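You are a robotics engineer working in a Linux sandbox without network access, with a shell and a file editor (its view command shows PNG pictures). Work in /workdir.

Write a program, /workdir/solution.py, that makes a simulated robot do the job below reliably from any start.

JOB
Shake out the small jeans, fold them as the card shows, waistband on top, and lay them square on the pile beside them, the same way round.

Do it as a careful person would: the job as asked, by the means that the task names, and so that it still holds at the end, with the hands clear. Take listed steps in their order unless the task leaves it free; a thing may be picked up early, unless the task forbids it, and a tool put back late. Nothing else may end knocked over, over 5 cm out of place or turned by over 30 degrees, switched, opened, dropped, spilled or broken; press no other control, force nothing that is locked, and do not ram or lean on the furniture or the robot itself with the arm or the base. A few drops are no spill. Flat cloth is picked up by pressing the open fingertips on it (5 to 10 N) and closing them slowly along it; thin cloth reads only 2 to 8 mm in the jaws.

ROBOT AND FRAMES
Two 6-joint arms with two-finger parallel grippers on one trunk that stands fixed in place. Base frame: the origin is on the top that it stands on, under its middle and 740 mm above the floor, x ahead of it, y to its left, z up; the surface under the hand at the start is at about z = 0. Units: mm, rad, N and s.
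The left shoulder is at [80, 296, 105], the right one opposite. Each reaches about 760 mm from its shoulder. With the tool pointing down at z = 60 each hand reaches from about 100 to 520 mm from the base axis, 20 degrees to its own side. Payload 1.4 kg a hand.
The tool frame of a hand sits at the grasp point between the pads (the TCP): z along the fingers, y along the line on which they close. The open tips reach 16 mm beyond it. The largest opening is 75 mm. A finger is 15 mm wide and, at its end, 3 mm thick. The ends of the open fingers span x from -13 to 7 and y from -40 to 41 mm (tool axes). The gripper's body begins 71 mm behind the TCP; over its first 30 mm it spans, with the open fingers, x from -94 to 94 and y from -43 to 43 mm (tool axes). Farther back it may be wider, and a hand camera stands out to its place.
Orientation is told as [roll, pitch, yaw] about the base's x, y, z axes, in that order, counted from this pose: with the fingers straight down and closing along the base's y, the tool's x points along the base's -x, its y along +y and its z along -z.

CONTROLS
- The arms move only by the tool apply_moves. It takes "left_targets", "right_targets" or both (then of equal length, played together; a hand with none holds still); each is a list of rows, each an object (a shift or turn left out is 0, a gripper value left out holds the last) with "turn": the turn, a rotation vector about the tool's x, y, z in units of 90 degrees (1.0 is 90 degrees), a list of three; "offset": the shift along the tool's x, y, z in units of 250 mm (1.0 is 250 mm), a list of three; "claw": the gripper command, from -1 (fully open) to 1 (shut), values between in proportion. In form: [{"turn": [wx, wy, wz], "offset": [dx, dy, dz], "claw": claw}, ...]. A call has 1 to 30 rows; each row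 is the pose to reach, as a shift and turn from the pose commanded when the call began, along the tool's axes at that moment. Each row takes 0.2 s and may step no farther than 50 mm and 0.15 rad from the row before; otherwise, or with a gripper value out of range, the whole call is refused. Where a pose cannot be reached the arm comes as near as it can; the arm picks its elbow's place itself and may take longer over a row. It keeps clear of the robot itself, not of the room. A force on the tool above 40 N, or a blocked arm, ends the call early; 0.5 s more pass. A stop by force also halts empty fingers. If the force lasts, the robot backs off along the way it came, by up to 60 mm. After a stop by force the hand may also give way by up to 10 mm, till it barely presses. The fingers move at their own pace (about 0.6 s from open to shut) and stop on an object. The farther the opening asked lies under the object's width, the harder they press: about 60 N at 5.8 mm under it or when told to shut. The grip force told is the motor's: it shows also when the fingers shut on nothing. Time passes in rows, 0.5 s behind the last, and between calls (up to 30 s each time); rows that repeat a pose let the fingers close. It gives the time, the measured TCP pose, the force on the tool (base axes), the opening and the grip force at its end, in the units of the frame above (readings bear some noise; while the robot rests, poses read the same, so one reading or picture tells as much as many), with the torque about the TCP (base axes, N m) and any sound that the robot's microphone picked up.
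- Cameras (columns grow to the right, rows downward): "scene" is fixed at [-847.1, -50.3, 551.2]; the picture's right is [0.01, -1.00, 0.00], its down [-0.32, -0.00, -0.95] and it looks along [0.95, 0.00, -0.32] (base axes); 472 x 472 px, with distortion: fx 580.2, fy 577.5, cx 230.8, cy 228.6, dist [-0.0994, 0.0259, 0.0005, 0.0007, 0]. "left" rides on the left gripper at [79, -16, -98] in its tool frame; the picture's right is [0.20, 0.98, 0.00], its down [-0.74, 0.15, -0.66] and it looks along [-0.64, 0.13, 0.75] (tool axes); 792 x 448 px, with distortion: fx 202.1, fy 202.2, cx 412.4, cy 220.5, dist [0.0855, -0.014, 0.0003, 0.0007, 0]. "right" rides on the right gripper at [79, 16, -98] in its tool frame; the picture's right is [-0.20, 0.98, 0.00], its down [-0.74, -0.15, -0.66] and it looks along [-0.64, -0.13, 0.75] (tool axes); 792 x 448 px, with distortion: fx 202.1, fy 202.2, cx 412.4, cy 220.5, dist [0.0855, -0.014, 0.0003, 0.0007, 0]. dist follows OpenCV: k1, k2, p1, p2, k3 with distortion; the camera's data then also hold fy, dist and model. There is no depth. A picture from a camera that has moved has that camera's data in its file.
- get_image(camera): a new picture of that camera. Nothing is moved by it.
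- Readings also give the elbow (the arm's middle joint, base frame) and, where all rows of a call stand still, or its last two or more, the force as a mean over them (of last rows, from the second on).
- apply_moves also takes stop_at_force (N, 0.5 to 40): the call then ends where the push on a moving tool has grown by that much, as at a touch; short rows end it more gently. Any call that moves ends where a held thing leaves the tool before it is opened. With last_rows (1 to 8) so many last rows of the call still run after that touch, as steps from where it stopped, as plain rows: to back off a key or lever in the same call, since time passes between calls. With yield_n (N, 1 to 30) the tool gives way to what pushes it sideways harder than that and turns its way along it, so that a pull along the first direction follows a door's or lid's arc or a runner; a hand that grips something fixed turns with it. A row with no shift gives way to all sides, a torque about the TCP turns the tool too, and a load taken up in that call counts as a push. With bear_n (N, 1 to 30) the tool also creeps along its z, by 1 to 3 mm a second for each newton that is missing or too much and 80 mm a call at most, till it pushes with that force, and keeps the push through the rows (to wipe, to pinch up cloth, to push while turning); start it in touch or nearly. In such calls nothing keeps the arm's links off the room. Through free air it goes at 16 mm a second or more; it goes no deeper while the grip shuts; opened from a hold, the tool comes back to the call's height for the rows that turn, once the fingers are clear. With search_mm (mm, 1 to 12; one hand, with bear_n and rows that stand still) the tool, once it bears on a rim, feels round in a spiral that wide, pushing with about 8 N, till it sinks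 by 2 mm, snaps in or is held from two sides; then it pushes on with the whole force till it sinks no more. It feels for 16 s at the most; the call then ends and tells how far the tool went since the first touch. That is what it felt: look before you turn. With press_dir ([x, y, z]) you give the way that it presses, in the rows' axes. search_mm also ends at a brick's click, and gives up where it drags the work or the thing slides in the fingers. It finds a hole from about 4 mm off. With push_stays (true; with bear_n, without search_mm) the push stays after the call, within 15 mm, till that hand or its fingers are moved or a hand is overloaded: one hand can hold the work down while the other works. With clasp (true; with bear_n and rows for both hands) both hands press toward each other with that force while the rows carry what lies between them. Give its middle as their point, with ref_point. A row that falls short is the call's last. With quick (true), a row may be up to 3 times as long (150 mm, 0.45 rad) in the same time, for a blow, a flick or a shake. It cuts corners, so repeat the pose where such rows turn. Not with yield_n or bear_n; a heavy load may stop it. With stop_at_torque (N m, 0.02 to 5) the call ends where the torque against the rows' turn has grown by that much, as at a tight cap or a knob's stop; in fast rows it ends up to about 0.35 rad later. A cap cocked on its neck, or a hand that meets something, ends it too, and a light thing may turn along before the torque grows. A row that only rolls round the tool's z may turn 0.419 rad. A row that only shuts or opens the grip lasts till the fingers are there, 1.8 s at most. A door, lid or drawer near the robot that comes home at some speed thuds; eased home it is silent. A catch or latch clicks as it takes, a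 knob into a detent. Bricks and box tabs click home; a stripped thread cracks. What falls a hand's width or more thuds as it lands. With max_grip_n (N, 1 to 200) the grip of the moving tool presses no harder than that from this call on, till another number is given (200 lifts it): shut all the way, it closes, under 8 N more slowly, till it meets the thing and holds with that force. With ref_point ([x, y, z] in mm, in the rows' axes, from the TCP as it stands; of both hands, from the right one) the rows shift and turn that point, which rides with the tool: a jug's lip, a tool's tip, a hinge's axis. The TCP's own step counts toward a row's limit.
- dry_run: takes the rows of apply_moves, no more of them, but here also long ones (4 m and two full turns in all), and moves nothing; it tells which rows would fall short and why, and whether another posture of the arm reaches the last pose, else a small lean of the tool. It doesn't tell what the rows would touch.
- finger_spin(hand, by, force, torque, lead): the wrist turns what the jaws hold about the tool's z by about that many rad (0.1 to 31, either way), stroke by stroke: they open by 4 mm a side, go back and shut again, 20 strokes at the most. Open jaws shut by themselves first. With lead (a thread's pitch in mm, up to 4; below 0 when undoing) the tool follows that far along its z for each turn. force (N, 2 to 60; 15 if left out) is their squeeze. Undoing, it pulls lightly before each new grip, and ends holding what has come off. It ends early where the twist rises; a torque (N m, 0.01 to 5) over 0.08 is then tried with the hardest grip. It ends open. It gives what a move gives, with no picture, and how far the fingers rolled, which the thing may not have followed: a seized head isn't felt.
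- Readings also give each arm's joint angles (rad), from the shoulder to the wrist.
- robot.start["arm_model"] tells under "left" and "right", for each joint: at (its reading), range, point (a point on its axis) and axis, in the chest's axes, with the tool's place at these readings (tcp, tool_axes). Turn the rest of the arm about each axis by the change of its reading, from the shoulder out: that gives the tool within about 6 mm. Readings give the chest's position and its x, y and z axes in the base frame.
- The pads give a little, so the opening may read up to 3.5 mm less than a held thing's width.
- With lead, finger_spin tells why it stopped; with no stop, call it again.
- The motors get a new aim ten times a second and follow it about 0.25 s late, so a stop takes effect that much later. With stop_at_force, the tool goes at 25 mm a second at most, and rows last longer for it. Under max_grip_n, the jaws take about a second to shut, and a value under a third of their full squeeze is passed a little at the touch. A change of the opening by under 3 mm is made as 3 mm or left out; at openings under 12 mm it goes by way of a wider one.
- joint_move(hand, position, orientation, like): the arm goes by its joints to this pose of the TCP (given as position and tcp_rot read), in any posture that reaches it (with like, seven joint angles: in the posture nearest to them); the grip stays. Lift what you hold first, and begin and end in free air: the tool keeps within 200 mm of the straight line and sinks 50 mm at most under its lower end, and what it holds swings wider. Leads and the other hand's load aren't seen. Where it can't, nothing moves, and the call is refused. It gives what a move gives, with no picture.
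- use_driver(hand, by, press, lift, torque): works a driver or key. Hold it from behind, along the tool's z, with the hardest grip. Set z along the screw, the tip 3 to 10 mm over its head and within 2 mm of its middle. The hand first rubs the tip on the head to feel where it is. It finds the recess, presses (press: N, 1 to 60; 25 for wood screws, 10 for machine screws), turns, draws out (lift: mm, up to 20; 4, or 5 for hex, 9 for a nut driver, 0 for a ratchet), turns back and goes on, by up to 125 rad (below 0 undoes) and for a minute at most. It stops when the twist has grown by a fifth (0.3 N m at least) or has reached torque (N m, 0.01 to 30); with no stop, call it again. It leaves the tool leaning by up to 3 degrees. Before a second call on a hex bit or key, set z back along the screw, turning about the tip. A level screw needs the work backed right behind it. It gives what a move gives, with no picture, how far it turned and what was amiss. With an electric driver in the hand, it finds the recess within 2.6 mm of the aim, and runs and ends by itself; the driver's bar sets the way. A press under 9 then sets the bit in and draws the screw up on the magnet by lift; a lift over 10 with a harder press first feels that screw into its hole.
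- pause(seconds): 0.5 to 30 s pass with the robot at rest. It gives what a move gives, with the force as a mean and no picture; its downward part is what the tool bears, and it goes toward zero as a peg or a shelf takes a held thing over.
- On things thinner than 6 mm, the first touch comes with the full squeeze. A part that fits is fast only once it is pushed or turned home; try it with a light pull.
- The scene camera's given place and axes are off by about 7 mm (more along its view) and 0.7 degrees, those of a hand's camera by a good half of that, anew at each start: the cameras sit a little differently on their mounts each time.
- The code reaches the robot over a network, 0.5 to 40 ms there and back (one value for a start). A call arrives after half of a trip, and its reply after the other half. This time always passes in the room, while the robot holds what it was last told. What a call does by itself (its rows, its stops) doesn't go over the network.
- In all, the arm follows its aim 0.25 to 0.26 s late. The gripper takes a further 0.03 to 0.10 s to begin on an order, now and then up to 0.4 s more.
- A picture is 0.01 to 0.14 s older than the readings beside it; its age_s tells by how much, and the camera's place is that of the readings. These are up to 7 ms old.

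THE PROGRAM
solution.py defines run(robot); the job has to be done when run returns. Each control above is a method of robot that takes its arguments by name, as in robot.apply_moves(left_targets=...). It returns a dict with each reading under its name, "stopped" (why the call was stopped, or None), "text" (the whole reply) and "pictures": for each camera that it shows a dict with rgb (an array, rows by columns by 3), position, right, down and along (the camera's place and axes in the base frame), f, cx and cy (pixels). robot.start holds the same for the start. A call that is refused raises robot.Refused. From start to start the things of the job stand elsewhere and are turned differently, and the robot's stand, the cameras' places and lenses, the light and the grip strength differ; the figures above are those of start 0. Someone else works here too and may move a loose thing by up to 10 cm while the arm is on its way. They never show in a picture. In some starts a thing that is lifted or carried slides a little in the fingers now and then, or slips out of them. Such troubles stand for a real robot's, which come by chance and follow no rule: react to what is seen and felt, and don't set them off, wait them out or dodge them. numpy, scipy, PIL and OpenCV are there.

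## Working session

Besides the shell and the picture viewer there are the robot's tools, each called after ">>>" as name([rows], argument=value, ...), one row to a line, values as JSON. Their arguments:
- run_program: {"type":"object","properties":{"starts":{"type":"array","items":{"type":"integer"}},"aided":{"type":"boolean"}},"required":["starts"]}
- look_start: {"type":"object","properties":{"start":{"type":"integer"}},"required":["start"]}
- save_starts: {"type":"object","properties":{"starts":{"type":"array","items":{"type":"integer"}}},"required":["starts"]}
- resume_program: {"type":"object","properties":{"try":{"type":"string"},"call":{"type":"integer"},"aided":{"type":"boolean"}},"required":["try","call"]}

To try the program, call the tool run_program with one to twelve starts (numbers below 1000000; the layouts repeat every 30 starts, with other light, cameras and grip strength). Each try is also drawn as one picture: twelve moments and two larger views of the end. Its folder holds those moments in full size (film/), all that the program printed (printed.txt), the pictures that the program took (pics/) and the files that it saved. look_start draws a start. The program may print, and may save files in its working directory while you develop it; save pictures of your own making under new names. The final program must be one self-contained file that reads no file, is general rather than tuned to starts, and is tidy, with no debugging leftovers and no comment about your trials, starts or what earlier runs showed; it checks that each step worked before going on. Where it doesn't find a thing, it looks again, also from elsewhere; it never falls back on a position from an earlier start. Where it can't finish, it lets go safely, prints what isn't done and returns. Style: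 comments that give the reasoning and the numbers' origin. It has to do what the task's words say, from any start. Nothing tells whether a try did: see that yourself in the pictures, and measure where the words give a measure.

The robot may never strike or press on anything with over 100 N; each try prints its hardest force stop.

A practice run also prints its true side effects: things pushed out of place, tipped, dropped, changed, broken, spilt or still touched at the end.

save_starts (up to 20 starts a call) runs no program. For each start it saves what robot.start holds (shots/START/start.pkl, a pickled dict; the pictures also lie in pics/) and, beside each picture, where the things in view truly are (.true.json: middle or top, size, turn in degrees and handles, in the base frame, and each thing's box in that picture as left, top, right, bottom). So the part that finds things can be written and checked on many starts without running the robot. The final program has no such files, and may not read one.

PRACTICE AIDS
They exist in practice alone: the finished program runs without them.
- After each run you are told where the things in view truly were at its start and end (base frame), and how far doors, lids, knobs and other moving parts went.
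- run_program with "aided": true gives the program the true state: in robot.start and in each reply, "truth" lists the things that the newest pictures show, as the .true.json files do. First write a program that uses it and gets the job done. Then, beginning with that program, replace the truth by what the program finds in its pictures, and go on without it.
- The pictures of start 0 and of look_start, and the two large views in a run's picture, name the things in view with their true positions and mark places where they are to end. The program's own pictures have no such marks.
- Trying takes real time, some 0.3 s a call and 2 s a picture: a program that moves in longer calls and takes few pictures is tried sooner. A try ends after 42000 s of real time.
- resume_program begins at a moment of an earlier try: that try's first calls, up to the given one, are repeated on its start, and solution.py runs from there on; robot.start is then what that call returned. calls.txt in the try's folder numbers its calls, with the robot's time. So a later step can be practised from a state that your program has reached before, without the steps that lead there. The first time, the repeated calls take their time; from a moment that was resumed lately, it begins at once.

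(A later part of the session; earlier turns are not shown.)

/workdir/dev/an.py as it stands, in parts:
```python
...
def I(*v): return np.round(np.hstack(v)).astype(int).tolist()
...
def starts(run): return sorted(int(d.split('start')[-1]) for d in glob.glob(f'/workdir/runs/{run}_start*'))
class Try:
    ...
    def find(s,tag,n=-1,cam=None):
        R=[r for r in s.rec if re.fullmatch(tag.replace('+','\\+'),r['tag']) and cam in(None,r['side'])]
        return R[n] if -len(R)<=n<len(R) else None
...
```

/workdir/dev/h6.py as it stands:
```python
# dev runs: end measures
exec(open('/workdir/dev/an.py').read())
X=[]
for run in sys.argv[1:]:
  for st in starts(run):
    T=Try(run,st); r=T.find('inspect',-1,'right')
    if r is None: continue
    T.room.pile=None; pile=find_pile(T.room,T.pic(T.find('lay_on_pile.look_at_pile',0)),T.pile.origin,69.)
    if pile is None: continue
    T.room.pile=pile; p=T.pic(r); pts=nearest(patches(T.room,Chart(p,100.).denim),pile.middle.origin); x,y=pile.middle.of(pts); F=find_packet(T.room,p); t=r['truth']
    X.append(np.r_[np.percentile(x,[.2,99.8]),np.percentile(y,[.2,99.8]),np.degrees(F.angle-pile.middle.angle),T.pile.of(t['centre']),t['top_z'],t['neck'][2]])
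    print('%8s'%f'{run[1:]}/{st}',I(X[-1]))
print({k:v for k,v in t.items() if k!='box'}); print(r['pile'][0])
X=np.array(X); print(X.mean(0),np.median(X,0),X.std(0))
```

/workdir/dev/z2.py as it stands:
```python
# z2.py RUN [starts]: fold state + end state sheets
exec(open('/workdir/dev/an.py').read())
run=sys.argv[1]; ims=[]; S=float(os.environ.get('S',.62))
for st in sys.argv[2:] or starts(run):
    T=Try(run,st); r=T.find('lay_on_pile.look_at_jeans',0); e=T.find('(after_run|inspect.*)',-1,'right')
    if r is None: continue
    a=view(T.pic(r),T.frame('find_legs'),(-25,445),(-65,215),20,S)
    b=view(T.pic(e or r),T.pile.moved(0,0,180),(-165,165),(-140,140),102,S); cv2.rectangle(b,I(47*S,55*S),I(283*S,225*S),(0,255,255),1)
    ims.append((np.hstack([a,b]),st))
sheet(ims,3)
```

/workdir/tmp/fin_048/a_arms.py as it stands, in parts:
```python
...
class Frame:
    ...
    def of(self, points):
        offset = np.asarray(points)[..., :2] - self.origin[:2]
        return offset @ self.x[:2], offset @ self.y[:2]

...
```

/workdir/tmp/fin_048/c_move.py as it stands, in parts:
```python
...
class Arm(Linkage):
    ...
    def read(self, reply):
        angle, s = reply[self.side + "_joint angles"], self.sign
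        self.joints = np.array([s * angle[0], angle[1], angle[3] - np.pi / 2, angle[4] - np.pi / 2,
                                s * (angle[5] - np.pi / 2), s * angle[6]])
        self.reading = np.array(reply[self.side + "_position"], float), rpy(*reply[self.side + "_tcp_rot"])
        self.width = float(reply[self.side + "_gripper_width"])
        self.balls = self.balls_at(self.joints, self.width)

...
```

```bash
cd /workdir; ls; python3 dev/h6.py 052 049; python3 dev/z2.py 052
```

```text
__pycache__
dev
fin
pics
runs
shots
solution.py
start0
tmp
 52/1872 [-123, 128, -96, 97, 5, 6, -11, 118, 103]
 52/1903 [-120, 134, -81, 91, 1, 12, 5, 116, 80]
 52/1934 [-112, 134, -101, 89, 5, 17, -8, 116, 85]
 52/1965 [-118, 124, -76, 106, -3, 8, 9, 119, 90]
 52/1996 [-127, 133, -89, 89, 4, 9, -5, 117, 88]
 52/2027 [-119, 121, -74, 102, -2, 8, 10, 117, 81]
 52/2058 [-114, 134, -75, 93, -1, 16, 13, 121, 84]
 52/2089 [-115, 131, -72, 90, -1, 12, 6, 119, 94]
 52/2120 [-117, 127, -84, 96, 1, 4, 0, 122, 94]
 52/2151 [-111, 125, -81, 87, -1, 9, 4, 119, 92]
 52/2182 [-119, 119, -81, 89, 0, 8, -4, 121, 113]
 52/2213 [-124, 114, -84, 92, 1, -1, -1, 119, 88]
   49/48 [-117, 121, -80, 88, 0, 7, 4, 129, 86]
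  49/165 [-125, 125, -88, 88, 3, 7, 0, 120, 87]
  49/221 [-116, 128, -87, 89, 5, 12, -4, 119, 94]
  49/797 [-124, 122, -84, 88, 2, 1, 2, 117, 89]
 49/1330 [-119, 118, -79, 88, 0, 4, 0, 117, 93]
 49/1403 [-112, 132, -79, 91, -1, 13, 4, 121, 88]
 49/1475 [-125, 117, -76, 90, -1, -6, 8, 121, 89]
 49/1500 [-108, 160, -79, 99, -6, 98, 32, 117, 8]
 49/1531 [-124, 134, -84, 90, 5, 11, -4, 121, 113]
 49/1593 [-111, 133, -82, 88, 2, 11, -1, 120, 89]
 49/1779 [-128, 124, -84, 92, 3, 1, 1, 117, 84]
 49/1841 [-122, 128, -97, 91, 6, 4, -6, 119, 79]
{'name': 'small jeans', 'centre': [501.0, -483.0, 91.0], 'corners': [[512.0, -357.0, 91.0], [362.0, -524.0, 94.0], [486.0, -630.0, 98.0], [634.0, -442.0, 93.0]], 'top_z': 119.0, 'own_corners': [[425.0, -485.0, 79.0], [429.0, -488.0, 84.0], [555.0, -379.0, 111.0], [528.0, -383.0, 106.0]], 'lies_open': 0.23, 'neck': [627.0, -440.0, 79.0]}
{'name': 'folded small jeans', 'centre': [494.0, -481.0, 64.0], 'size': [186.0, 241.0, 26.0], 'yaw': -45.0, 'tilt': 0, 'foot_top_z': [52.0, 77.0]}
[-118.8  127.7  -83.    91.8    1.2   11.4    2.2  119.2   87.1] [-118.9  127.4  -81.5   90.     0.8    8.1    0.7  119.    88.5] [ 5.5  9.   7.1  4.8  2.9 18.9  8.4  2.7 18.5]
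```

```bash
cd /workdir; cat fin/g_steps.py
```

```text
# ------------------------------------------------------------------ step 1: looking round
# Postures (see Q_LOW) from which the cameras see the table from 40 cm up, well over the card. They differ in
# every wrist joint, as the calibration needs. The right hand's second one looks down on the table's right end.
RIGHT_VIEWS = [(-0.35, -0.4, 0, -0.22, -0.25, 1.9), (-0.67, 0.48, -0.82, -0.52, -0.63, 1.45),
               (0.19, -0.37, 0.19, -0.15, -0.62, 0.25), (0.5, -0.4, 0, -0.22, -0.25, 1.9)]
LEFT_VIEWS = [(-0.6, -0.4, 0, -0.22, 0.25, -1.9), (-1.15, -0.4, 0, -0.22, 0.25, -1.9),
              (-1.2, -0.37, 0.19, -0.15, 0.62, -0.25), (-1.25, -0.45, 0, -0.22, -0.25, 1.9)]
LEFT_RAISED = np.array([-0.05, -0.45, -0.2, -0.2, 0, -0.2])     # drawn in above its own base
LEFT_WATCHING = (-1.05, -0.57, -0.01, -0.29, 0.05, 2.0)         # beside the card, looking along its foot
LEFT_ASIDE = (-0.58, -0.66, 0.14, -0.34, -0.35, 1.95)           # 9 cm farther off, out of the hanging jeans' way


def leave_wall(left):
    """The left hand starts between the wall and the card's end: it backs out, wrist first, before it rises."""
    out = left.reach(left.tip + TABLE.at(-80, -20, 20), wrist_angles(left.joints) - [0.15, 0, 0])
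    try:
        left.follow([np.clip(out, Q_LOW, Q_HIGH), LEFT_RAISED])
    except Trouble:     # it brushed the wall
        left.follow([left.shifted(left.joints, TABLE.at(-30, -40, 20)), LEFT_RAISED])


def calibrated_views(arm, views, known=()):
    pics = [arm.first_picture]
    for nudge in (0.0, 0.1):
        for view in views:
            arm.go(np.array(view) + nudge * np.array([1, 0, -1, 0, 1, 0]))
            pics.append(arm.picture())
        fitted = calibrate(arm, pics, known)
        if fitted is not None:
            return fitted[1:]
    raise Trouble("the %s hand's camera could not be calibrated" % arm.side)


def survey(left, right):
    """Calibrate both hands and find the card and the pile. Returns the points of the heap."""
    room = right.room
    leave_wall(left)
    near = calibrated_views(right, RIGHT_VIEWS)
    right.go(RIGHT_VIEWS[0])
    pics = near + calibrated_views(left, LEFT_VIEWS, near)
    room.card = find_card(pics) or look_for(right, TABLE.area((150, 600), (250, 350), 130),
                                            lambda pic: find_card(pics + [pic]), "the card")
    left.go(LEFT_WATCHING)

    def sort_out(pic):
        pieces = cloth_in(room, near + [pic])
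        if len(pieces) > 1:
            place = pieces[0].mean(0)
            room.pile = find_pile(room, pic, place, pile_top(near, place))
        return max(pieces[1:], key=len) if room.pile else None

    heap = sort_out(near.pop(1))
    return look_for(right, TABLE.area((300, 800), (-150, 150), 0), sort_out, "the pile") if heap is None else heap


def watch(left):
    """A picture of the working place, from the left hand."""
    left.go(LEFT_WATCHING)
    return left.picture()


def look_at_jeans(arm, points, height, read):
    """A new chart of the jeans that were last seen at these points, their points now, and what read makes of both."""
    def find(pic):
        chart = Chart(pic, height)
        pieces = loose_cloth(arm.room, chart)
        found = read(chart, max(pieces, key=len)) if pieces else None
        return found and (chart, max(pieces, key=len), found)

    middle, long, wide = box(points)
    return look_for(arm, middle.area((-long / 2, long / 2), (-wide / 2, wide / 2), 10), find, "the pair of jeans")


# ------------------------------------------------------------------ step 2: shaking out
def work_axes(room, needed=630):
    """The table's axes, shifted to the left if the pile leaves less than the needed stretch of x free."""
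    return TABLE.moved(np.clip(TABLE.of(room.pile.middle.origin)[0] - room.pile.width / 2 - needed, -50, 0), 0)


def hanging(room, x, y, z, towards, rise, weights=(3, 1, 1), slack=6):
    """A knot for the hand that holds one corner of the band, with the jaws one over the other."""
    return Knot(work_axes(room).at(x, y, z), TABLE.pointing(towards, rise, 90), weights, slack)


NIP = 22                                # along the band from its corner: enough for a 15 mm finger, too little to pucker
ALOFT = (140, 85, 670, 95, 10, 2)       # by a corner, the jeans hang 625 mm long, and the arm sags 25 mm


def peel(arm, heap):
    """One leg lies folded across the waistband: take it by its tip and lay it back, away from the band.

    Returns where the band's corner should then lie. The distances are those of jeans dropped in this way.
    """
    for _ in range(3):
        chart, heap, axes = look_at_jeans(arm, heap, 8.0, lambda chart, points: heap_axes(points))
        tip = Frame(outermost(heap[axes.of(heap)[0] < 60], axes.moved(0, 0, -66).x, 6), axes.angle)
        # The leg unfolds at 110 degrees, but the arm's base may stand there. 255 mm out it is still slack.
        ends = [axes.moved(25, 10, 110 + off).at(255, 0) for off in sorted(range(-60, 61, 3), key=abs)]
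        over, end = axes.at(42, 18), max(ends, key=lambda place: min(length(place - arm.base), 178))
        swing = np.clip(np.degrees(bearing(end - arm.base) - bearing(over - arm.base)), -70, 70)
        back = [Knot(place + z * UP, axes.closing(k * swing), (0.6, 0.1, 0.2), slack) for place, z, k, slack in
                ((over, 300, 0, 10), ((over + end) / 2, 220, 0.5, 15), (end, 85, 1, 10), (end, 150, 1, 15))]
        way = pinch(arm, Grip(tip.moved(-40, 53), 6, FULL_OPEN, 0, 0, FULL_OPEN, 7, np.eye(3)), chart, back)
        if way:
            arm.follow(way[:-1], 40)
            arm.play([(arm.aim, 50)] * 2 + arm.paced(way[-1:]))
            return axes.moved(-22, -80, -10)
    raise Trouble("the upper leg could not be gripped")


def take_corner(arm, corner):
    """Nip the waistband's free corner, where it is folded at the side seam, and hang the jeans from it."""
    def find(pic):
        chart = Chart(pic, 8.0)
        found = find_corner(nearest(loose_cloth(room, chart), corner.origin), corner, (15, 85), 15, 35)
        return found and (chart, found)

    room = arm.room
    aloft = hanging(room, *ALOFT)
    for bite in (NIP, NIP + 3, NIP + 6):       # a deeper bite holds more surely, but puckers the band
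        chart, corner = look_for(arm, corner.area((-40, 180), (-30, 90), 5), find, "the waistband")
        turn = np.degrees(corner.angle - TABLE.angle)
        up = [hanging(room, *work_axes(room).of(corner.origin + k * (aloft.tip - corner.origin)), z, towards, rise, 0.4, 11)
              for k, z, towards, rise in ((0.25, 178, turn, -65), (0.65, 455, (turn + 95) / 2, -15))]
        way = pinch(arm, Grip(corner.moved(bite, 14, 180), 4, bite + 24, 1.5, 15, 5.6, 6, HALF_TURN), chart, up + [aloft])
        if way:
            return arm.follow(way)
    raise Trouble("the waistband could not be gripped")


# ------------------------------------------------------------------ step 3: leg on leg
# Two ways to lay the waist out, as knots (see hanging). The jeans are drawn along the table till the band's lower corner,
# 200 mm under the hand, meets it; the hand then draws the band towards the robot, so that this corner trails out flat.
LAYS = [[(220, 115, 480, 110, -10), (380, 130, 350, 110, -45), (520, 130, 235, 120, -70), (505, 20, 170, 120, -70),
         (480, -80, 110, 105, -60), (470, -170, 35, 90, -50)],
        [(200, 105, 480, 60, -10), (350, 120, 340, 50, -50), (480, 135, 200, 60, -80), (430, 40, 150, 70, -75),
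         (420, -70, 110, 80, -60), (470, -170, 35, 90, -50)]]
BACK_ALOFT = [(430, -20, 250, 90, -50, 0.5, 10), (300, 60, 480, 85, -10, 0.5, 10), ALOFT]


def free_corner(room, pic):
    """The band's far corner after a lay, unless it is tucked under: then the outline is blunt there."""
    axes = work_axes(room)
    points = nearest(loose_cloth(room, Chart(pic, 9.0)), axes.at(350, 0))
    points = points[abs(axes.of(points)[0] - 460) < 130]
    if len(points):
        corner = outermost(points, axes.moved(0, 0, 45).x, 2)
        return corner if opening_angle(points, corner) < 118 else None


def spread(arm, lay):
    """Shake the jeans and lay their waist out flat, keeping hold. Returns the place of the band's other corner."""
    room = arm.room
    shake(arm)
    way = arm.plan([hanging(room, *k, 0.5, 11) for k in lay[:2]] + [hanging(room, *k) for k in lay[2:-1]]
                   + [hanging(room, *lay[-1], (10, 2, 2), 3)])
    arm.follow(way[:3], 38)
    arm.follow(way[3:], 32)
    check_hold(arm)
    return free_corner(room, watch(arm.other))


def side_seam(room, pic, guess, height=8.0):
    """The band's lower corner in a picture from just above it, as axes: x down the side seam, y along the band."""
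    chart = Chart(pic, height)
    points = Chart.POINTS[ndimage.binary_opening((chart.blue > 0.14) & (chart.light > 0.2), iterations=2) & off_pile(room, chart)]
    near = points[length(points - guess.origin) < 55]
    if len(near) < 30:
        return guess
    guess = Frame(outermost(near, guess.moved(0, 0, -135).x, 3), guess.angle)
    seam = find_corner(points, guess, (8, 50), 12, 22)
    return Frame(guess.origin, seam.angle) if seam and abs(seam.angle - guess.angle) < 0.3 else guess


PIN = (16, 16)          # how far inside the lower corner to aim; it stands off the table, so it seems farther than it is
PINNED = (10, 17)       # the fingers should rest as far inside it as they have come to lie inside the held one
BOTH_HALVES = 3.5       # half of the band, two layers, reads 3 mm in the jaws; both halves read 4 or more


def fold_over(arm, corner):
    """Carry the held corner over the other one. Returns the spot to press it on, with x towards the side seam."""
    # As the band is folded over, the lower corner rolls outward by some 25 mm: keep looking at it on the way.
    start = arm.here.tip * [1, 1, 0]
    seam = Frame(corner + TABLE.at(0, 25), bearing(corner - start) + np.radians(80))
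    for arc in (((0.15, 75, -25, (8, 0.3, 0.3), 5), (0.55, 105, 0, (8, 0.3, 0.3), 5)),
                ((0.8, 85, 0, (8, 0.3, 0.3), 4), (0.94, 55, 0, (20, 2, 2), 2)), ((0.98, 52, 0, (20, 2, 2), 2),)):
        arm.follow(arm.plan([Knot(start + k * (seam.at(*PIN) - start) + z * UP, TABLE.closing(95 - 20 * k, -tilt), *how)
                             for k, z, tilt, *how in arc]), 30)
        seam = side_seam(arm.room, arm.picture(), seam)
    return seam.moved(*PIN, -85)


def join_corners(arm, spot):
    """Press the held corner on the other one and grip both. Tells whether the jaws hold both.

    Let go, the fold would spring back. So one finger keeps it pinned while the other reaches past the lower corner.
    """
    for leeway in (3, 4, np.inf):       # 10 mm between the corners would put the hems 50 mm apart
        grip = Grip(spot, 8, 48, 6, 22, 11, 6, np.eye(3))
        wide = np.r_[np.arange(16, grip.opening - 3, 9.0), grip.opening]
        reach = [(w, jaws(grip, w - 3, tilt=tilt)) for w, tilt in zip(wide, np.linspace(-3, -9, len(wide)))]
        reach += [(grip.opening, jaws(grip, grip.opening, tilt=tilt)) for tilt in (0, None)]
        openings, knots = zip(*reach, *closing(grip))
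        q = steer(arm, [jaws(grip, 4, tilt=0), *knots, *lifting(grip)], arm.aim)
        above = arm.shifted(q[0], 24 * UP)
        arm.play(arm.paced([above], 20) + [above])
        pressed = q[1:-2] + touch_down(arm, q[0], grip.force)
        # Level with the fingertips, the lower corner is seen true to them, whatever the calibration has missed.
        wanted = Frame(arm.tip, spot.angle).moved(0, 0, 90).moved(-PINNED[0], -PINNED[1])
        off = side_seam(arm.room, arm.picture(), wanted, arm.tip[2] + 2).origin - wanted.origin
        if length(off) < leeway:
            break
        spot = Frame(spot.origin + off * min(1, 14 / length(off)), spot.angle)
    stroke(arm, pressed[:len(reach)], openings, grip.force)
    stroke(arm, pressed[len(reach):], openings[len(reach):], grip.force)
    arm.follow([q[-2:]])
    check_hold(arm)
    return arm.width > BOTH_HALVES


def holding(frame, x, y, z, towards, rise, roll=0, weights=(1, 3, 1), slack=3):
    """A knot for a hand that holds the halved band upright, with the jaws side by side."""
    return Knot(frame.at(x, y, z), frame.pointing(towards, rise, roll), weights, slack)


# Up between the pile and the card, then over to the mast, where the arm reaches highest (see holding). The fingers rise
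# and turn as the band does when the weight comes to hang under its corner, so that the grip doesn't kink it.
HOIST = [(445, 130, 400, 75, -10, 0, 0.5, 12), (325, 135, 620, 95, 22, 0, 0.5, 10), (16, 150, 665, 140, 28)]


def hoist(arm):
    """Hang the jeans by the joined corners, so that leg falls on leg. Tells whether both corners stayed in the jaws."""
    arm.other.go(LEFT_ASIDE)
    # The hand first leans away from the pile, so that the wrist unwinds the right way round.
    away = Knot(arm.here.tip + TABLE.at(-30, -8, 100), TABLE.closing(85, -15) @ turn_about(1, np.radians(-27)), 0.5, 8)
    arm.follow(arm.plan([away] + [holding(TABLE, *k) for k in HOIST]))
    check_hold(arm)
    return arm.width > BOTH_HALVES


def flat(frame, x, y, z, towards=90, rise=0, roll=0, weights=3, slack=3):
    """A knot for the hand that holds the band flat. The angles are the band's; the fingers cross it at 15 degrees."""
    return Knot(frame.at(x, y, z), frame.pointing(towards, rise, roll) @ turn_about(1, np.radians(-15)), weights, slack)


# Where the hands can face each other, before the mast: the origin is under the held corners, and x runs along the band.
MEETING, MEETING_HEIGHT = TABLE.moved(118, 118, 127), 305.0
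# The way there bends to the right, so that the legs come to lie on the table instead of piling up under the hands.
TO_MEETING = [(30, 150, 600, 140, 20), (150, 140, 530, 140, 10), (250, 130, 400, 140, -5), (200, 120, 320, 155, -15)]
# (x, up, rise): the band slopes down at 45 degrees. The left fingers drop over it, shut, and swing it up till it is level.
LEFT_IN = [(70, 45, -15), (20, -8, -8), (16, -32, -5), (24, -57, -5), (45, -43, -28), (58, -21, -52)]
# (x, y, up, towards, roll): the halves flare apart below the band, and a fingertip would catch on their edges. So the
# open right fingers first go along the top of the band, and only then down its faces, to below the left ones.
RIGHT_IN = [(0, 0, 0, 5, -25), (4, 13, 2, 10, -14), (34, 13, -4, 20, -10), (43, 10, -40, 24, -10), (43, 0, -40, 20, -12),
            (43, 0, -20, 5, -45)]
# (x, y, up, rise): let go, the band's free end curls to one side. The left fingers start it off towards the mast.
LEFT_OUT = [(72, 14, -16, -55), (88, 32, -4, -58), (100, 30, 45, -58), (120, 0, 75, -48)]


def grip_flat(right, left):
    """Held by its very corner, the band droops and curls. The left hand holds it while the right one takes half of it."""
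    band, z = MEETING, MEETING_HEIGHT
    right.follow(right.plan([holding(TABLE, *k, 0, 1, 8) for k in TO_MEETING] + [holding(band, 0, 0, z, 50, -15, 0, 8, 1)]))
    right.settle()
    way = plan(left, [holding(band, x, 0, z + up, 180, rise, 0, 60, 1) for x, up, rise in LEFT_IN])
    left.play(left.way_to(way[0][-1], FULL_OPEN))
    trim = left.settle()
    left.follow(way[1:4], 25, (trim, trim))
    left.squeeze(0)
    held = left.width > BOTH_HALVES
    if held:
        left.follow(way[4:], 25, (trim, trim))
        way = right.plan([flat(band, x, y, z + up, towards, 5, roll, 20, 1) for x, y, up, towards, roll in RIGHT_IN])
        right.follow(way[:1], 30)
        trim = right.settle(1)
        right.squeeze(FULL_OPEN)
        right.follow(way[1:-1], 14, (trim, trim))
        right.squeeze(0)
        if right.width > 12:        # a finger is 15 mm wide: the jaws have caught one of the left hand's
            right.play([(right.aim, 45), right.shifted(right.aim, -6 * band.x - 8 * UP)])
            right.squeeze(0)
    left.squeeze(20 if held else 45)
    left.follow(left.plan([holding(band, x, y, z + up, 180, rise, 0, 2, 2) for x, y, up, rise in LEFT_OUT]), 25)
    if held:
        right.follow(way[-1:])
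    left.go(LEFT_ASIDE)
    check_hold(right)
    return held


def halve(arm):
    """Fold the waist side seam on side seam; the hand ends up holding both halves of the band, flat."""
    for lay in 3 * LAYS:
        corner = spread(arm, lay)
        joined = corner is not None and join_corners(arm, fold_over(arm, corner))
        if joined and hoist(arm) and grip_flat(arm, arm.other):
            return
        arm.follow(arm.plan([hanging(arm.room, *k) for k in BACK_ALOFT[-1 if joined else 0:]]))
    raise Trouble("the corners of the waistband could not be joined")


# ------------------------------------------------------------------ step 4: the first fold of three
def lane_in(room):
    """Axes for drawing the jeans out: from beside the mast, past the card, to where the fold will lie, short of the pile."""
    axes = work_axes(room, 570)
    clear = -room.card.foot.of(axes.at(430, 0))[1]
    middle = np.clip(clear - 88, 108, 150)
    start, band = axes.at(26, min(middle + 30, 150)), axes.at(300, middle)
    axes = Frame(start, bearing(band - start))
    return axes, min(axes.of(room.pile.middle.origin)[0] - room.pile.width / 2 - 75, 515)


# Knots over the lane: (share of its length, height, towards, rise, roll), see flat. The halved jeans hang 585 mm long.
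RAISE = [(0.8, 400, 97, -10, -25, 0.5, 12), (0.5, 620, 97, 5, -45, 0.5, 10), (0, 650, 92, 9, -45, 10)]
# The hand first glides almost level, so that the hems trail instead of flipping over, and sinks as the legs lie down.
DRAG = [(0.01, 590, 92, 5, -45), (0.3, 555, 92, 3, -45), (0.4, 520, 92, 0, -40), (0.58, 450, 97, 0, -30),
        (0.8, 355, 97, 0, -20), (0.95, 260, 97, 0, -15), (1, 195, 97, 0, -15)]
# In the legs' axes: an arc that leaves the band 180 mm and the fold 410 mm from the hems, 230 mm apart as on the card.
FOLD_BACK = [(480, 92, 145, 90, 0, -20), (415, 102, 150, 90, -5, -35), (335, 118, 135, 90, -10, -57),
             (262, 130, 105, 90, -10, -82)]
# The band's free end hangs 70 mm under the fingers. Once it touches, they draw away sideways, or it would roll under.
LAY_BAND = [(238, 130, 77, 90, -12, -92), (236, 108, 54, 90, -16, -92), (237, 80, 41, 90, -22, -90), (237, 86, 28, 90, -32, -90)]
PINCH_ROOM = 285        # a hand that leans 40 degrees clears its own base from this far ahead (the base frame's x)
KNEE = 112              # a leg's width there


def find_legs(room, pic, lane):
    """Axes along the legs from the hems' corner at the side seam; how wide the legs lie; whether the upper one is twisted."""
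    chart = Chart(pic, 6.0)
    points = nearest(loose_cloth(room, chart), lane.at(200, -45))
    if not len(points):
        return None, np.inf, True
    legs, marks = lane, np.arange(70, 270, 10)      # the side seam is straight from the hem, which may curl, to the thigh
    for _ in range(2):
        legs = legs.moved(np.percentile(legs.of(points)[0], 0.2), 0)
        x, y = legs.of(points)
        slope, offset = np.polyfit(marks, [y[abs(x - mark) < 3].min(initial=y.max()) for mark in marks], 1)
        legs = legs.moved(0, offset, np.degrees(np.arctan(slope)))
    if abs(legs.angle - lane.angle) > 0.4:
        return None, np.inf, True
    x, y = legs.of(points)
    width = np.ptp(np.percentile(y[x < 200], [0.3, 99.7]))
    # A twist lays a crease across the leg. Its shade takes a third of the light or more; the denim's wash, a fifth.
    x, y = legs.of(Chart.POINTS)
    light = ndimage.gaussian_filter(chart.light, 1.0)[(abs(x - 165) < 125) & (abs(y - KNEE / 2) < 30)]
    return legs, width, np.percentile(light, 2) < 0.73 * np.median(light)


def wanted_shift(room, legs):
    """How much nearer the card the legs should lie: the last pinch needs room before the arm's base."""
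    needed = (PINCH_ROOM + 15 - legs.at(180, 80)[0]) / legs.y[0]
    x, y = room.card.foot.of(legs.at([0, 180, 400], [110, 160, 155]))       # the far edge, once the waist is laid back
    return min(max(needed, 0), -y[abs(x) < room.card.half].max(initial=-60))


def draw_out(arm):
    """Hang the halved jeans, shake them, and draw them out along the lane, hems first, till leg lies on leg."""
    def along_lane(path):
        return arm.plan([flat(lane, share * run, shift, z, towards + np.interp(share, (0.4, 1), (turns[0], 0)), *rest)
                         for share, z, towards, *rest in path])

    lane, run = lane_in(arm.room)
    turns = [0, 15, 30, -15, 15, 0, 0]      # unless the band is turned at the mast, a stray leg falls the same way again
    shift = np.clip(wanted_shift(arm.room, lane.moved(75, -85, -7)), 0, 45)      # the side seam trails 85 mm beside the hand
    arm.follow(along_lane(RAISE[-1:]))
    for leeway in (0, 3, 8, 14, 24, 45):        # the waist is 50 mm wider than the legs and will cover that much
        shake(arm)
        way = along_lane(DRAG)
        trim = arm.settle(1)
        arm.follow(way, 36, (trim, 0.5 * trim))
        check_hold(arm)
        legs, width, twisted = find_legs(arm.room, watch(arm.other), lane)
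        together = width < KNEE + 20 + leeway and (leeway > 40 or not twisted)
        if width < 175:         # wider than that, a leg has strayed and the side seam tells nothing
            before, shift = shift, np.clip(shift + wanted_shift(arm.room, legs), -25, 55)
            if together and abs(shift - before) < 16 + 2 * leeway:
                return legs, 0.5 * trim
        if not together:
            turns.pop(0)
        arm.other.go(LEFT_ASIDE)
        arm.follow(along_lane(RAISE))
    raise Trouble("the legs would not lie on each other")


def fold_waist_back(arm, legs, trim):
    """Lay the waist back over the legs and let go of it."""
    way = arm.plan([flat(legs, *k) for k in FOLD_BACK] + [flat(legs, *k, 3, 1.5) for k in LAY_BAND])
    arm.follow(way[:4], 32, (trim, 0.4 * trim))
    arm.follow(way[4:], 16, (0.4 * trim, 0.3 * trim))
    check_hold(arm)
    let_go(arm, arm.plan(leaving(arm.here, 26)), 26)


# ------------------------------------------------------------------ step 5: the second fold, onto the pile
BITE = 38           # one finger presses this far inside the band's edge, the other on the legs before it
ALL_LAYERS = 9.5    # the halved band and a ridge of both legs read 10 to 13 mm in the jaws; with a part missing, 9 or less
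# (x, share of the swing, height, tilt) from where the pinch is to end: the packet, 200 mm long under the fingers, sets
# its fold down at the pile's far end and is laid over in a quarter circle.
ONTO_PILE = [(-208, 1, 245, 25), (-205, 1, 188, 35), (-175, 0.85, 155, 40), (-115, 0.55, 122, 45), (-58, 0.3, 90, 50),
             (-18, 0.1, 55, 58), (0, 0, 22, 60)]


def over_pile(arm):
    """A picture from above the pile. The calibration has seen this posture, so it is truer than any other."""
    arm.play(arm.way_to(RIGHT_VIEWS[1], PEEK, 140.0))
    return arm.picture()


def look_at_pile(arm):
    def find(pic):
        return find_pile(arm.room, pic, pile.middle.origin, pile.top)

    pile = arm.room.pile
    return find(over_pile(arm)) or look_for(arm, pile.middle.area((-150, 150), (-125, 125), pile.top), find, "the pile")


def lay_on_pile(arm, legs):
    """Pinch the band with the legs under it, and lay the packet on the pile, fold first; the hems tuck under."""
    room = arm.room
    pile = room.pile = look_at_pile(arm)
    points = legs.area((0, 420), (0, 170), 0)
    for bite in (BITE, BITE + 5, BITE + 10):
        chart, points, band = look_at_jeans(arm, points, 20.0, lambda chart, points: find_band(chart, points, legs.x))
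        spot = band.moved(bite, 0, 180)
        # The hand must lean to reach the pile, but within 30 cm of the arm's base its camera would then meet that.
        leaning = np.interp(band.origin[0], (PINCH_ROOM - 30, PINCH_ROOM - 5), (20, 40))
        # The wrist gives 34 degrees over the pile; any other lean at the pinch swings the hanging fold sideways.
        lean, swing = turn_about(1, -np.radians(leaning)), 1.1 * (34 - leaning)
        # Let go, the pinched ridge slips back 16 mm and the leaning fingers leave it 10 mm aside.
        end = pile.middle.moved((band.of(points)[0].max() - bite) / 2 + 16, 10)
        turn = (np.degrees(end.angle - spot.angle) + 180) % 360 - 180
        knots = [Knot(spot.at(x, 0, z), spot.closing(k * turn, -tilt) @ lean, weights, 6) for x, z, k, tilt, weights in
                 ((-47, 130, 0, 20, (1, 4, 1)), (-142, 225, 0.15, 0, (1, 4, 1)), (-222, 325, 0.5, 0, (0.3, 2, 0.3)))]
        knots += [Knot(end.at(x, k * swing, pile.top + 8 + z), end.closing(0, -tilt) @ lean,
                       *(((1, 4, 1), 2) if z > 60 else (3, 1.5))) for x, k, z, tilt in ONTO_PILE]
        way = pinch(arm, Grip(spot, 20, FULL_OPEN, 12, 15, 22, 9, lean), chart, knots + leaving(knots[-1], 42), ALL_LAYERS)
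        if way:
            arm.follow(way[:6], 32)
            check_hold(arm)
            trim = arm.settle(1)
            arm.follow(way[6:-4], 24, (trim, 0.3 * trim))
            return let_go(arm, way[-4:], 42)
    raise Trouble("the folded jeans could not be gripped")


PATS = [(-35, -55), (-80, -45), (-80, 45), (30, -45), (60, 25), (98, 25)]       # in the pile's axes


def smooth_down(arm):
    """Pat down the fold, which stands open in a loop, and the band's ends, which the pinch has lifted."""
    pile = arm.room.pile
    turn = pile.middle.closing(0) @ turn_about(1, np.radians(-35))
    way = plan(arm, [Knot(pile.middle.at(x, y, pile.top + z), turn, 0.5, 1) for x, y in PATS for z in (85, 30, 85)])
    arm.play(arm.way_to(way[0][-1], 25, pile.top + 70))
    for over, down, up in zip(way[::3], way[1::3], way[2::3]):
        arm.play(arm.paced([over]) + [over[-1], (over[-1] + down[-1]) / 2, down[-1]] + [arm.pressing(down[-1], 6)] * 3
                 + [down[-1], up[-1]])


def inspect(arm):
    """Check that the jeans lie square on the pile, the same way round, and nowhere over its edges."""
    room, pile = arm.room, arm.room.pile
    pic = over_pile(arm)
    grown = find_pile(room, pic, pile.middle.origin, pile.top + 30)
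    if not grown or grown.middle.x @ pile.middle.x < np.cos(np.radians(10)):       # 10 degrees are 25 mm at a corner
        raise Trouble("the jeans don't lie like the others")
    denim = Chart(pic, pile.top + 8).denim & Chart(pic, pile.top + 45).denim       # its underside and its top, as in find_pile
    x, y = pile.middle.of(nearest(patches(room, denim), pile.middle.origin))
    over = np.percentile(np.maximum(abs(x) - pile.length / 2, abs(y) - pile.width / 2), 99.9) if len(x) else np.inf
    if over > 15:
        raise Trouble("the jeans stick out from the pile by %.0f mm" % over)


# ------------------------------------------------------------------ the job
def give_up(left, right):
    """Lower what the right hand holds to the table, let go, and draw both hands clear."""
    def put_down():
        if right.opening < 1 and right.width > 1.2 and right.tip[2] > 130:
            right.follow(right.plan([Knot(TABLE.at(400, 110, 90), TABLE.pointing(60, -60), 0.2, 15)]), 30)

    for step in (lambda: left.squeeze(45), lambda: left.go(LEFT_ASIDE), put_down, lambda: right.squeeze(45),
                 lambda: right.follow(right.plan(leaving(right.here))), lambda: right.go(RIGHT_VIEWS[0])):
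        try:
            step()
        except (Trouble, right.robot.Refused) as trouble:
            print("While letting go:", trouble)


def run(robot):
    room = Room()
    left, right = Arm(robot, room, "left"), Arm(robot, room, "right")
    left.other, right.other = right, left
    to_do = ["shaken out", "folded", "laid square on the pile"]
    try:
        take_corner(right, peel(right, survey(left, right)))
        to_do.pop(0)
        halve(right)
        legs, trim = draw_out(right)
        fold_waist_back(right, legs, trim)
        lay_on_pile(right, legs)
        to_do.pop(0)
        smooth_down(right)
        inspect(right)
    except (Trouble, robot.Refused) as trouble:
        print("Not done: the jeans are not %s; %s." % (", nor ".join(to_do), trouble))
        give_up(left, right)
```

View /workdir/tmp/a.png

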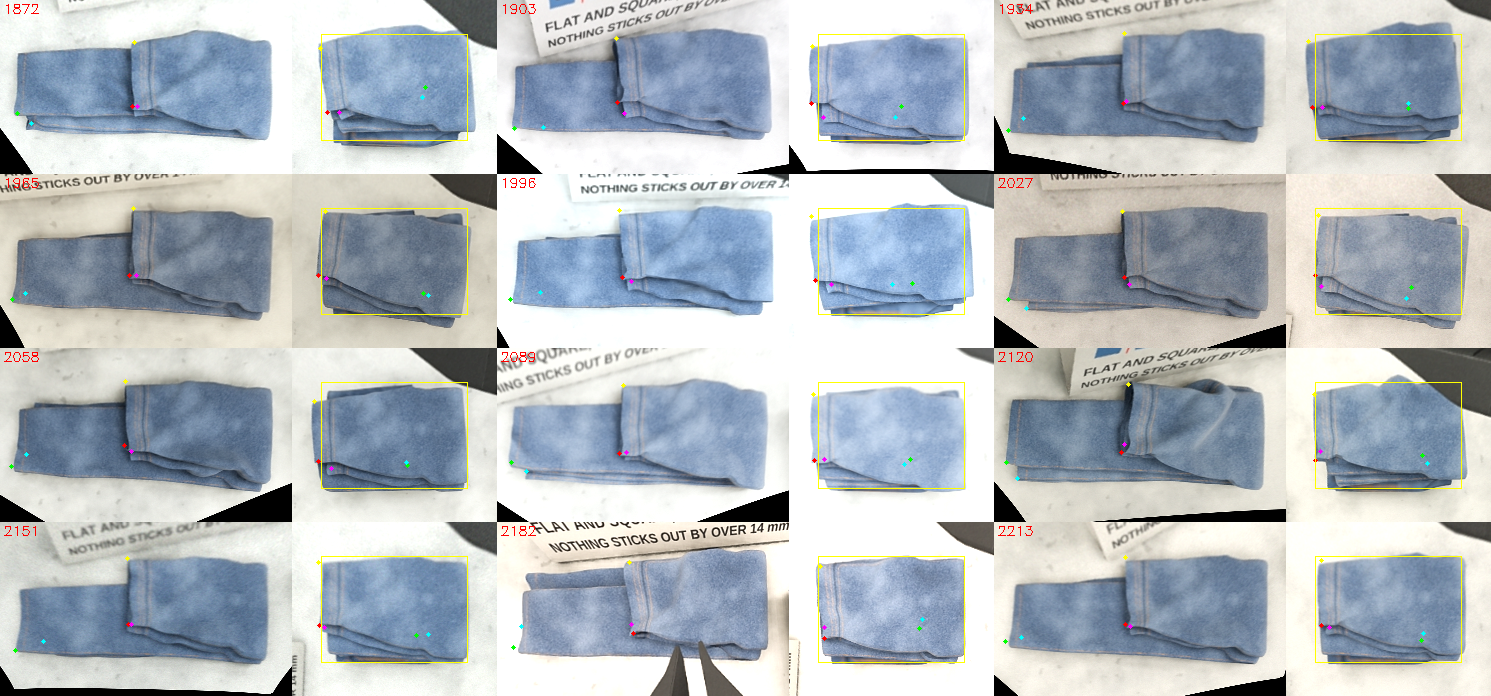

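```bash
cd /workdir; cat dev/h6.py; python3 dev/h6.py 046 047 2>/dev/null | tail -1; ls runs | tail -12; cat fin/f_grip.py
```

```text
# dev runs: end measures
exec(open('/workdir/dev/an.py').read())
X=[]
for run in sys.argv[1:]:
  for st in starts(run):
    T=Try(run,st); r=T.find('inspect',-1,'right')
    if r is None: continue
    T.room.pile=None; pile=find_pile(T.room,T.pic(T.find('lay_on_pile.look_at_pile',0)),T.pile.origin,69.)
    if pile is None: continue
    T.room.pile=pile; p=T.pic(r); pts=nearest(patches(T.room,Chart(p,100.).denim),pile.middle.origin); x,y=pile.middle.of(pts); F=find_packet(T.room,p); t=r['truth']
    X.append(np.r_[np.percentile(x,[.2,99.8]),np.percentile(y,[.2,99.8]),np.degrees(F.angle-pile.middle.angle),T.pile.of(t['centre']),t['top_z'],t['neck'][2]])
    print('%8s'%f'{run[1:]}/{st}',I(X[-1]))
print({k:v for k,v in t.items() if k!='box'}); print(r['pile'][0])
X=np.array(X); print(X.mean(0),np.median(X,0),X.std(0))
[-119.5  125.6  -82.    91.9    0.3    8.5    2.6  123.    91.9] [-120.   126.4  -80.5   90.     0.5    8.5    2.5  123.    90.5] [ 7.1  8.5  7.9  5.2  2.8  5.8  5.2  4.9 10.5]
052_start1872
052_start1903
052_start1934
052_start1965
052_start1996
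052_start2027
052_start2058
052_start2089
052_start2120
052_start2151
052_start2182
052_start2213
# ------------------------------------------------------------------ gripping
# A way to pinch cloth off the table. One fingertip presses on it at the spot, at this height, and stays there. The
# other begins an opening away along the spot's x, lower by drop (tilting the tool by up to so many degrees), and
# sweeps the cloth in. The hand stands still once the jaws are a bunch apart. hand turns the tool about the grip.
Grip = namedtuple("Grip", "spot height opening drop tilt bunch force hand")


def jaws(grip, width, above=0.0, weights=100.0, slack=0.5, tilt=None):
    """The knot for a grip's jaws at this width."""
    if tilt is None:
        tilt = min(np.degrees(np.arcsin(min(grip.drop / width, 1.0))), grip.tilt)
    turn = grip.spot.closing(0, -tilt)
    return Knot(grip.spot.at(0, 0, grip.height + above) + turn[:, 1] * width / 2, turn @ grip.hand, weights, slack)


def closing(grip):
    """Openings and knots that shut a grip slowly; the fingers trail their order by 3 mm."""
    return [(w, jaws(grip, max(w + 3, grip.bunch))) for w in np.r_[np.arange(grip.opening - 8, 0, -8.0), 0.0, 0.0]]


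def touch_down(arm, q, force):
    """From just above a posture, come down to it and press. Returns the trim found on the way."""
    trim = arm.settle()
    arm.play([arm.shifted(q, 10 * UP) + trim, q + trim, arm.pressing(q + trim, force - 1)])
    return trim


def stroke(arm, postures, openings, force):
    """Work the jaws while the fingertips press. A slight wiggle keeps each row from waiting for the fingers."""
    arm.play([(arm.pressing(arm.shifted(q, 0.7 * (-1) ** k * arm.pose_at(q)[1][:, 0]), force), opening)
              for k, (q, opening) in enumerate(zip(postures, openings))])


def lifting(grip):
    return [jaws(grip, grip.bunch, 5, 30, 1), jaws(grip, grip.bunch, 45, 5, 2)]


def pinch(arm, grip, chart, then, thickness=1.5):
    """Make a grip and return the way on, up and through the knots then.

    Returns None if the cloth has left its place in the chart, or if the jaws don't get this thickness of it.
    """
    down = [jaws(grip, grip.opening, *how) for how in ((85, (4, 1, 1), 4), (40, 20, 1), (0, 60, 1))]
    way = plan(arm, down + lifting(grip) + then)
    openings, knots = zip(*closing(grip))
    q = steer(arm, [jaws(grip, grip.opening), *knots], way[2][-1])
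    arm.play(arm.way_to(way[0][-1], PEEK, 70.0))
    if changed(chart, Chart(arm.picture(), chart.height), grip.spot.origin) > 0.08:
        return None
    arm.play([(way[1][-1], grip.opening)] + [arm.shifted(q[0], 22 * UP)] * 2)
    trim = touch_down(arm, q[0], grip.force)
    stroke(arm, q[1:] + trim, openings, grip.force)
    if arm.width > thickness:
        return way[3:]
    # Back the way the jaws came: opened on the spot, a finger might slide under the cloth and hook it.
    arm.play([(arm.shifted(q[0] + trim, up * UP), 40) for up in (8, 14, 40, 70)])
    return None


def leaving(knot, opening=FULL_OPEN):
    """Knots for let_go: the hand gives way upward, draws the fingers out along themselves so that they drag nothing, and rises."""
    _, across, along = knot.turn.T
    tip = knot.tip + across * np.sign(across[2]) * (FULL_OPEN - opening) / 2
    return [Knot(tip - back * along + up * UP, knot.turn, weights, slack)
            for back, up, weights, slack in ((0, 5, 3, 1.5), (20, 8, 3, 2), (75, 17, 3, 2), (75, 75, 0.3, 6))]


def let_go(arm, way, opening):
    """Open as far as there is room under the lower finger; then the upper one opens fully, or the cloth might wedge."""
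    arm.play([(arm.shifted(arm.aim, 5 * UP), opening)] * 2 + [(way[0][-1], FULL_OPEN)] * 3)
    arm.follow(way[1:], 27)


def check_hold(arm):
    if arm.width < 1.2:     # shut on nothing, the jaws read 0; one layer of denim reads 2
        raise Trouble("the jeans slipped out of the hand")


def shake(arm):
    """Two quick dips of a hand's breadth drop the creases out of what hangs from the hand."""
    high, low = arm.aim, arm.shifted(arm.aim, -70 * UP)
    arm.play([low, low, high, high] * 2 + [high] * 2, quick=True)
    check_hold(arm)
```

```bash
cd /workdir; cat > dev/h9.py <<'E'
# dev runs: true corners at the end in the pile's true axes
exec(open('/workdir/dev/an.py').read())
X=[]
for run in sys.argv[1:]:
  for st in starts(run):
    T=Try(run,st); r=T.find('inspect',-1,'right')
    if r is None: continue
    t=r['truth']; x,y=T.pile.of(np.array(t['corners'])); ox,oy=T.pile.of(np.array(t['own_corners']))
    o=np.lexsort((y>0,x>0)); X.append(np.r_[np.c_[x,y][o].ravel(),T.pile.of(t['centre']),T.pile.of(np.array(t['neck']))])
    print('%8s'%f'{run[1:]}/{st}',I(X[-1]))
X=np.array(X); print(np.median(X,0)); print(X.std(0))
E
python3 dev/h9.py 052; python3 dev/h9.py 046 047 | tail -2
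```

```text
 52/1872 [-110, -85, -129, 65, 127, -54, 90, 69, 6, -11, 120, -62]
 52/1903 [-118, -76, -115, 85, 129, -69, 118, 77, 12, 5, 127, -66]
 52/1934 [-100, -102, -115, 64, 131, -74, 112, 83, 17, -8, 129, -73]
 52/1965 [-122, -54, -93, 107, 112, -79, 117, 71, 8, 9, 112, -79]
 52/1996 [-123, -88, -134, 54, 129, -71, 112, 77, 9, -5, 129, -71]
 52/2027 [-127, -59, -104, 105, 112, -77, 120, 71, 8, 10, 112, -73]
 52/2058 [-110, -71, -114, 90, 130, -55, 120, 86, 16, 13, 129, -54]
 52/2089 [-117, -59, -122, 83, 124, -68, 103, 86, 12, 6, 125, -66]
 52/2120 [-107, -78, -122, 70, 119, -71, 82, 85, 4, 0, 120, -66]
 52/2151 [-114, -73, -109, 86, 123, -75, 113, 72, 9, 4, 123, -75]
 52/2182 [-118, -78, -118, 74, 114, -74, 115, 72, 8, -4, 115, -68]
 52/2213 [-125, -77, -112, 84, 107, -78, 110, 69, -1, -1, 107, -78]
[-117.7  -76.4 -114.9   83.8  123.7  -72.5  112.8   74.6    8.8    1.8  121.3  -69.3]
[ 7.6 12.9 10.5 15.4  8.   7.9 11.5  6.5  4.6  7.2  7.2  6.9]
[-118.1  -75.  -121.3   80.3  122.   -68.9  105.4   77.1    8.5    2.5  119.5  -68.2]
[11.3 14.8 11.6 13.3 10.  14.7 10.4  9.   5.8  5.2 10.1 13.6]
```

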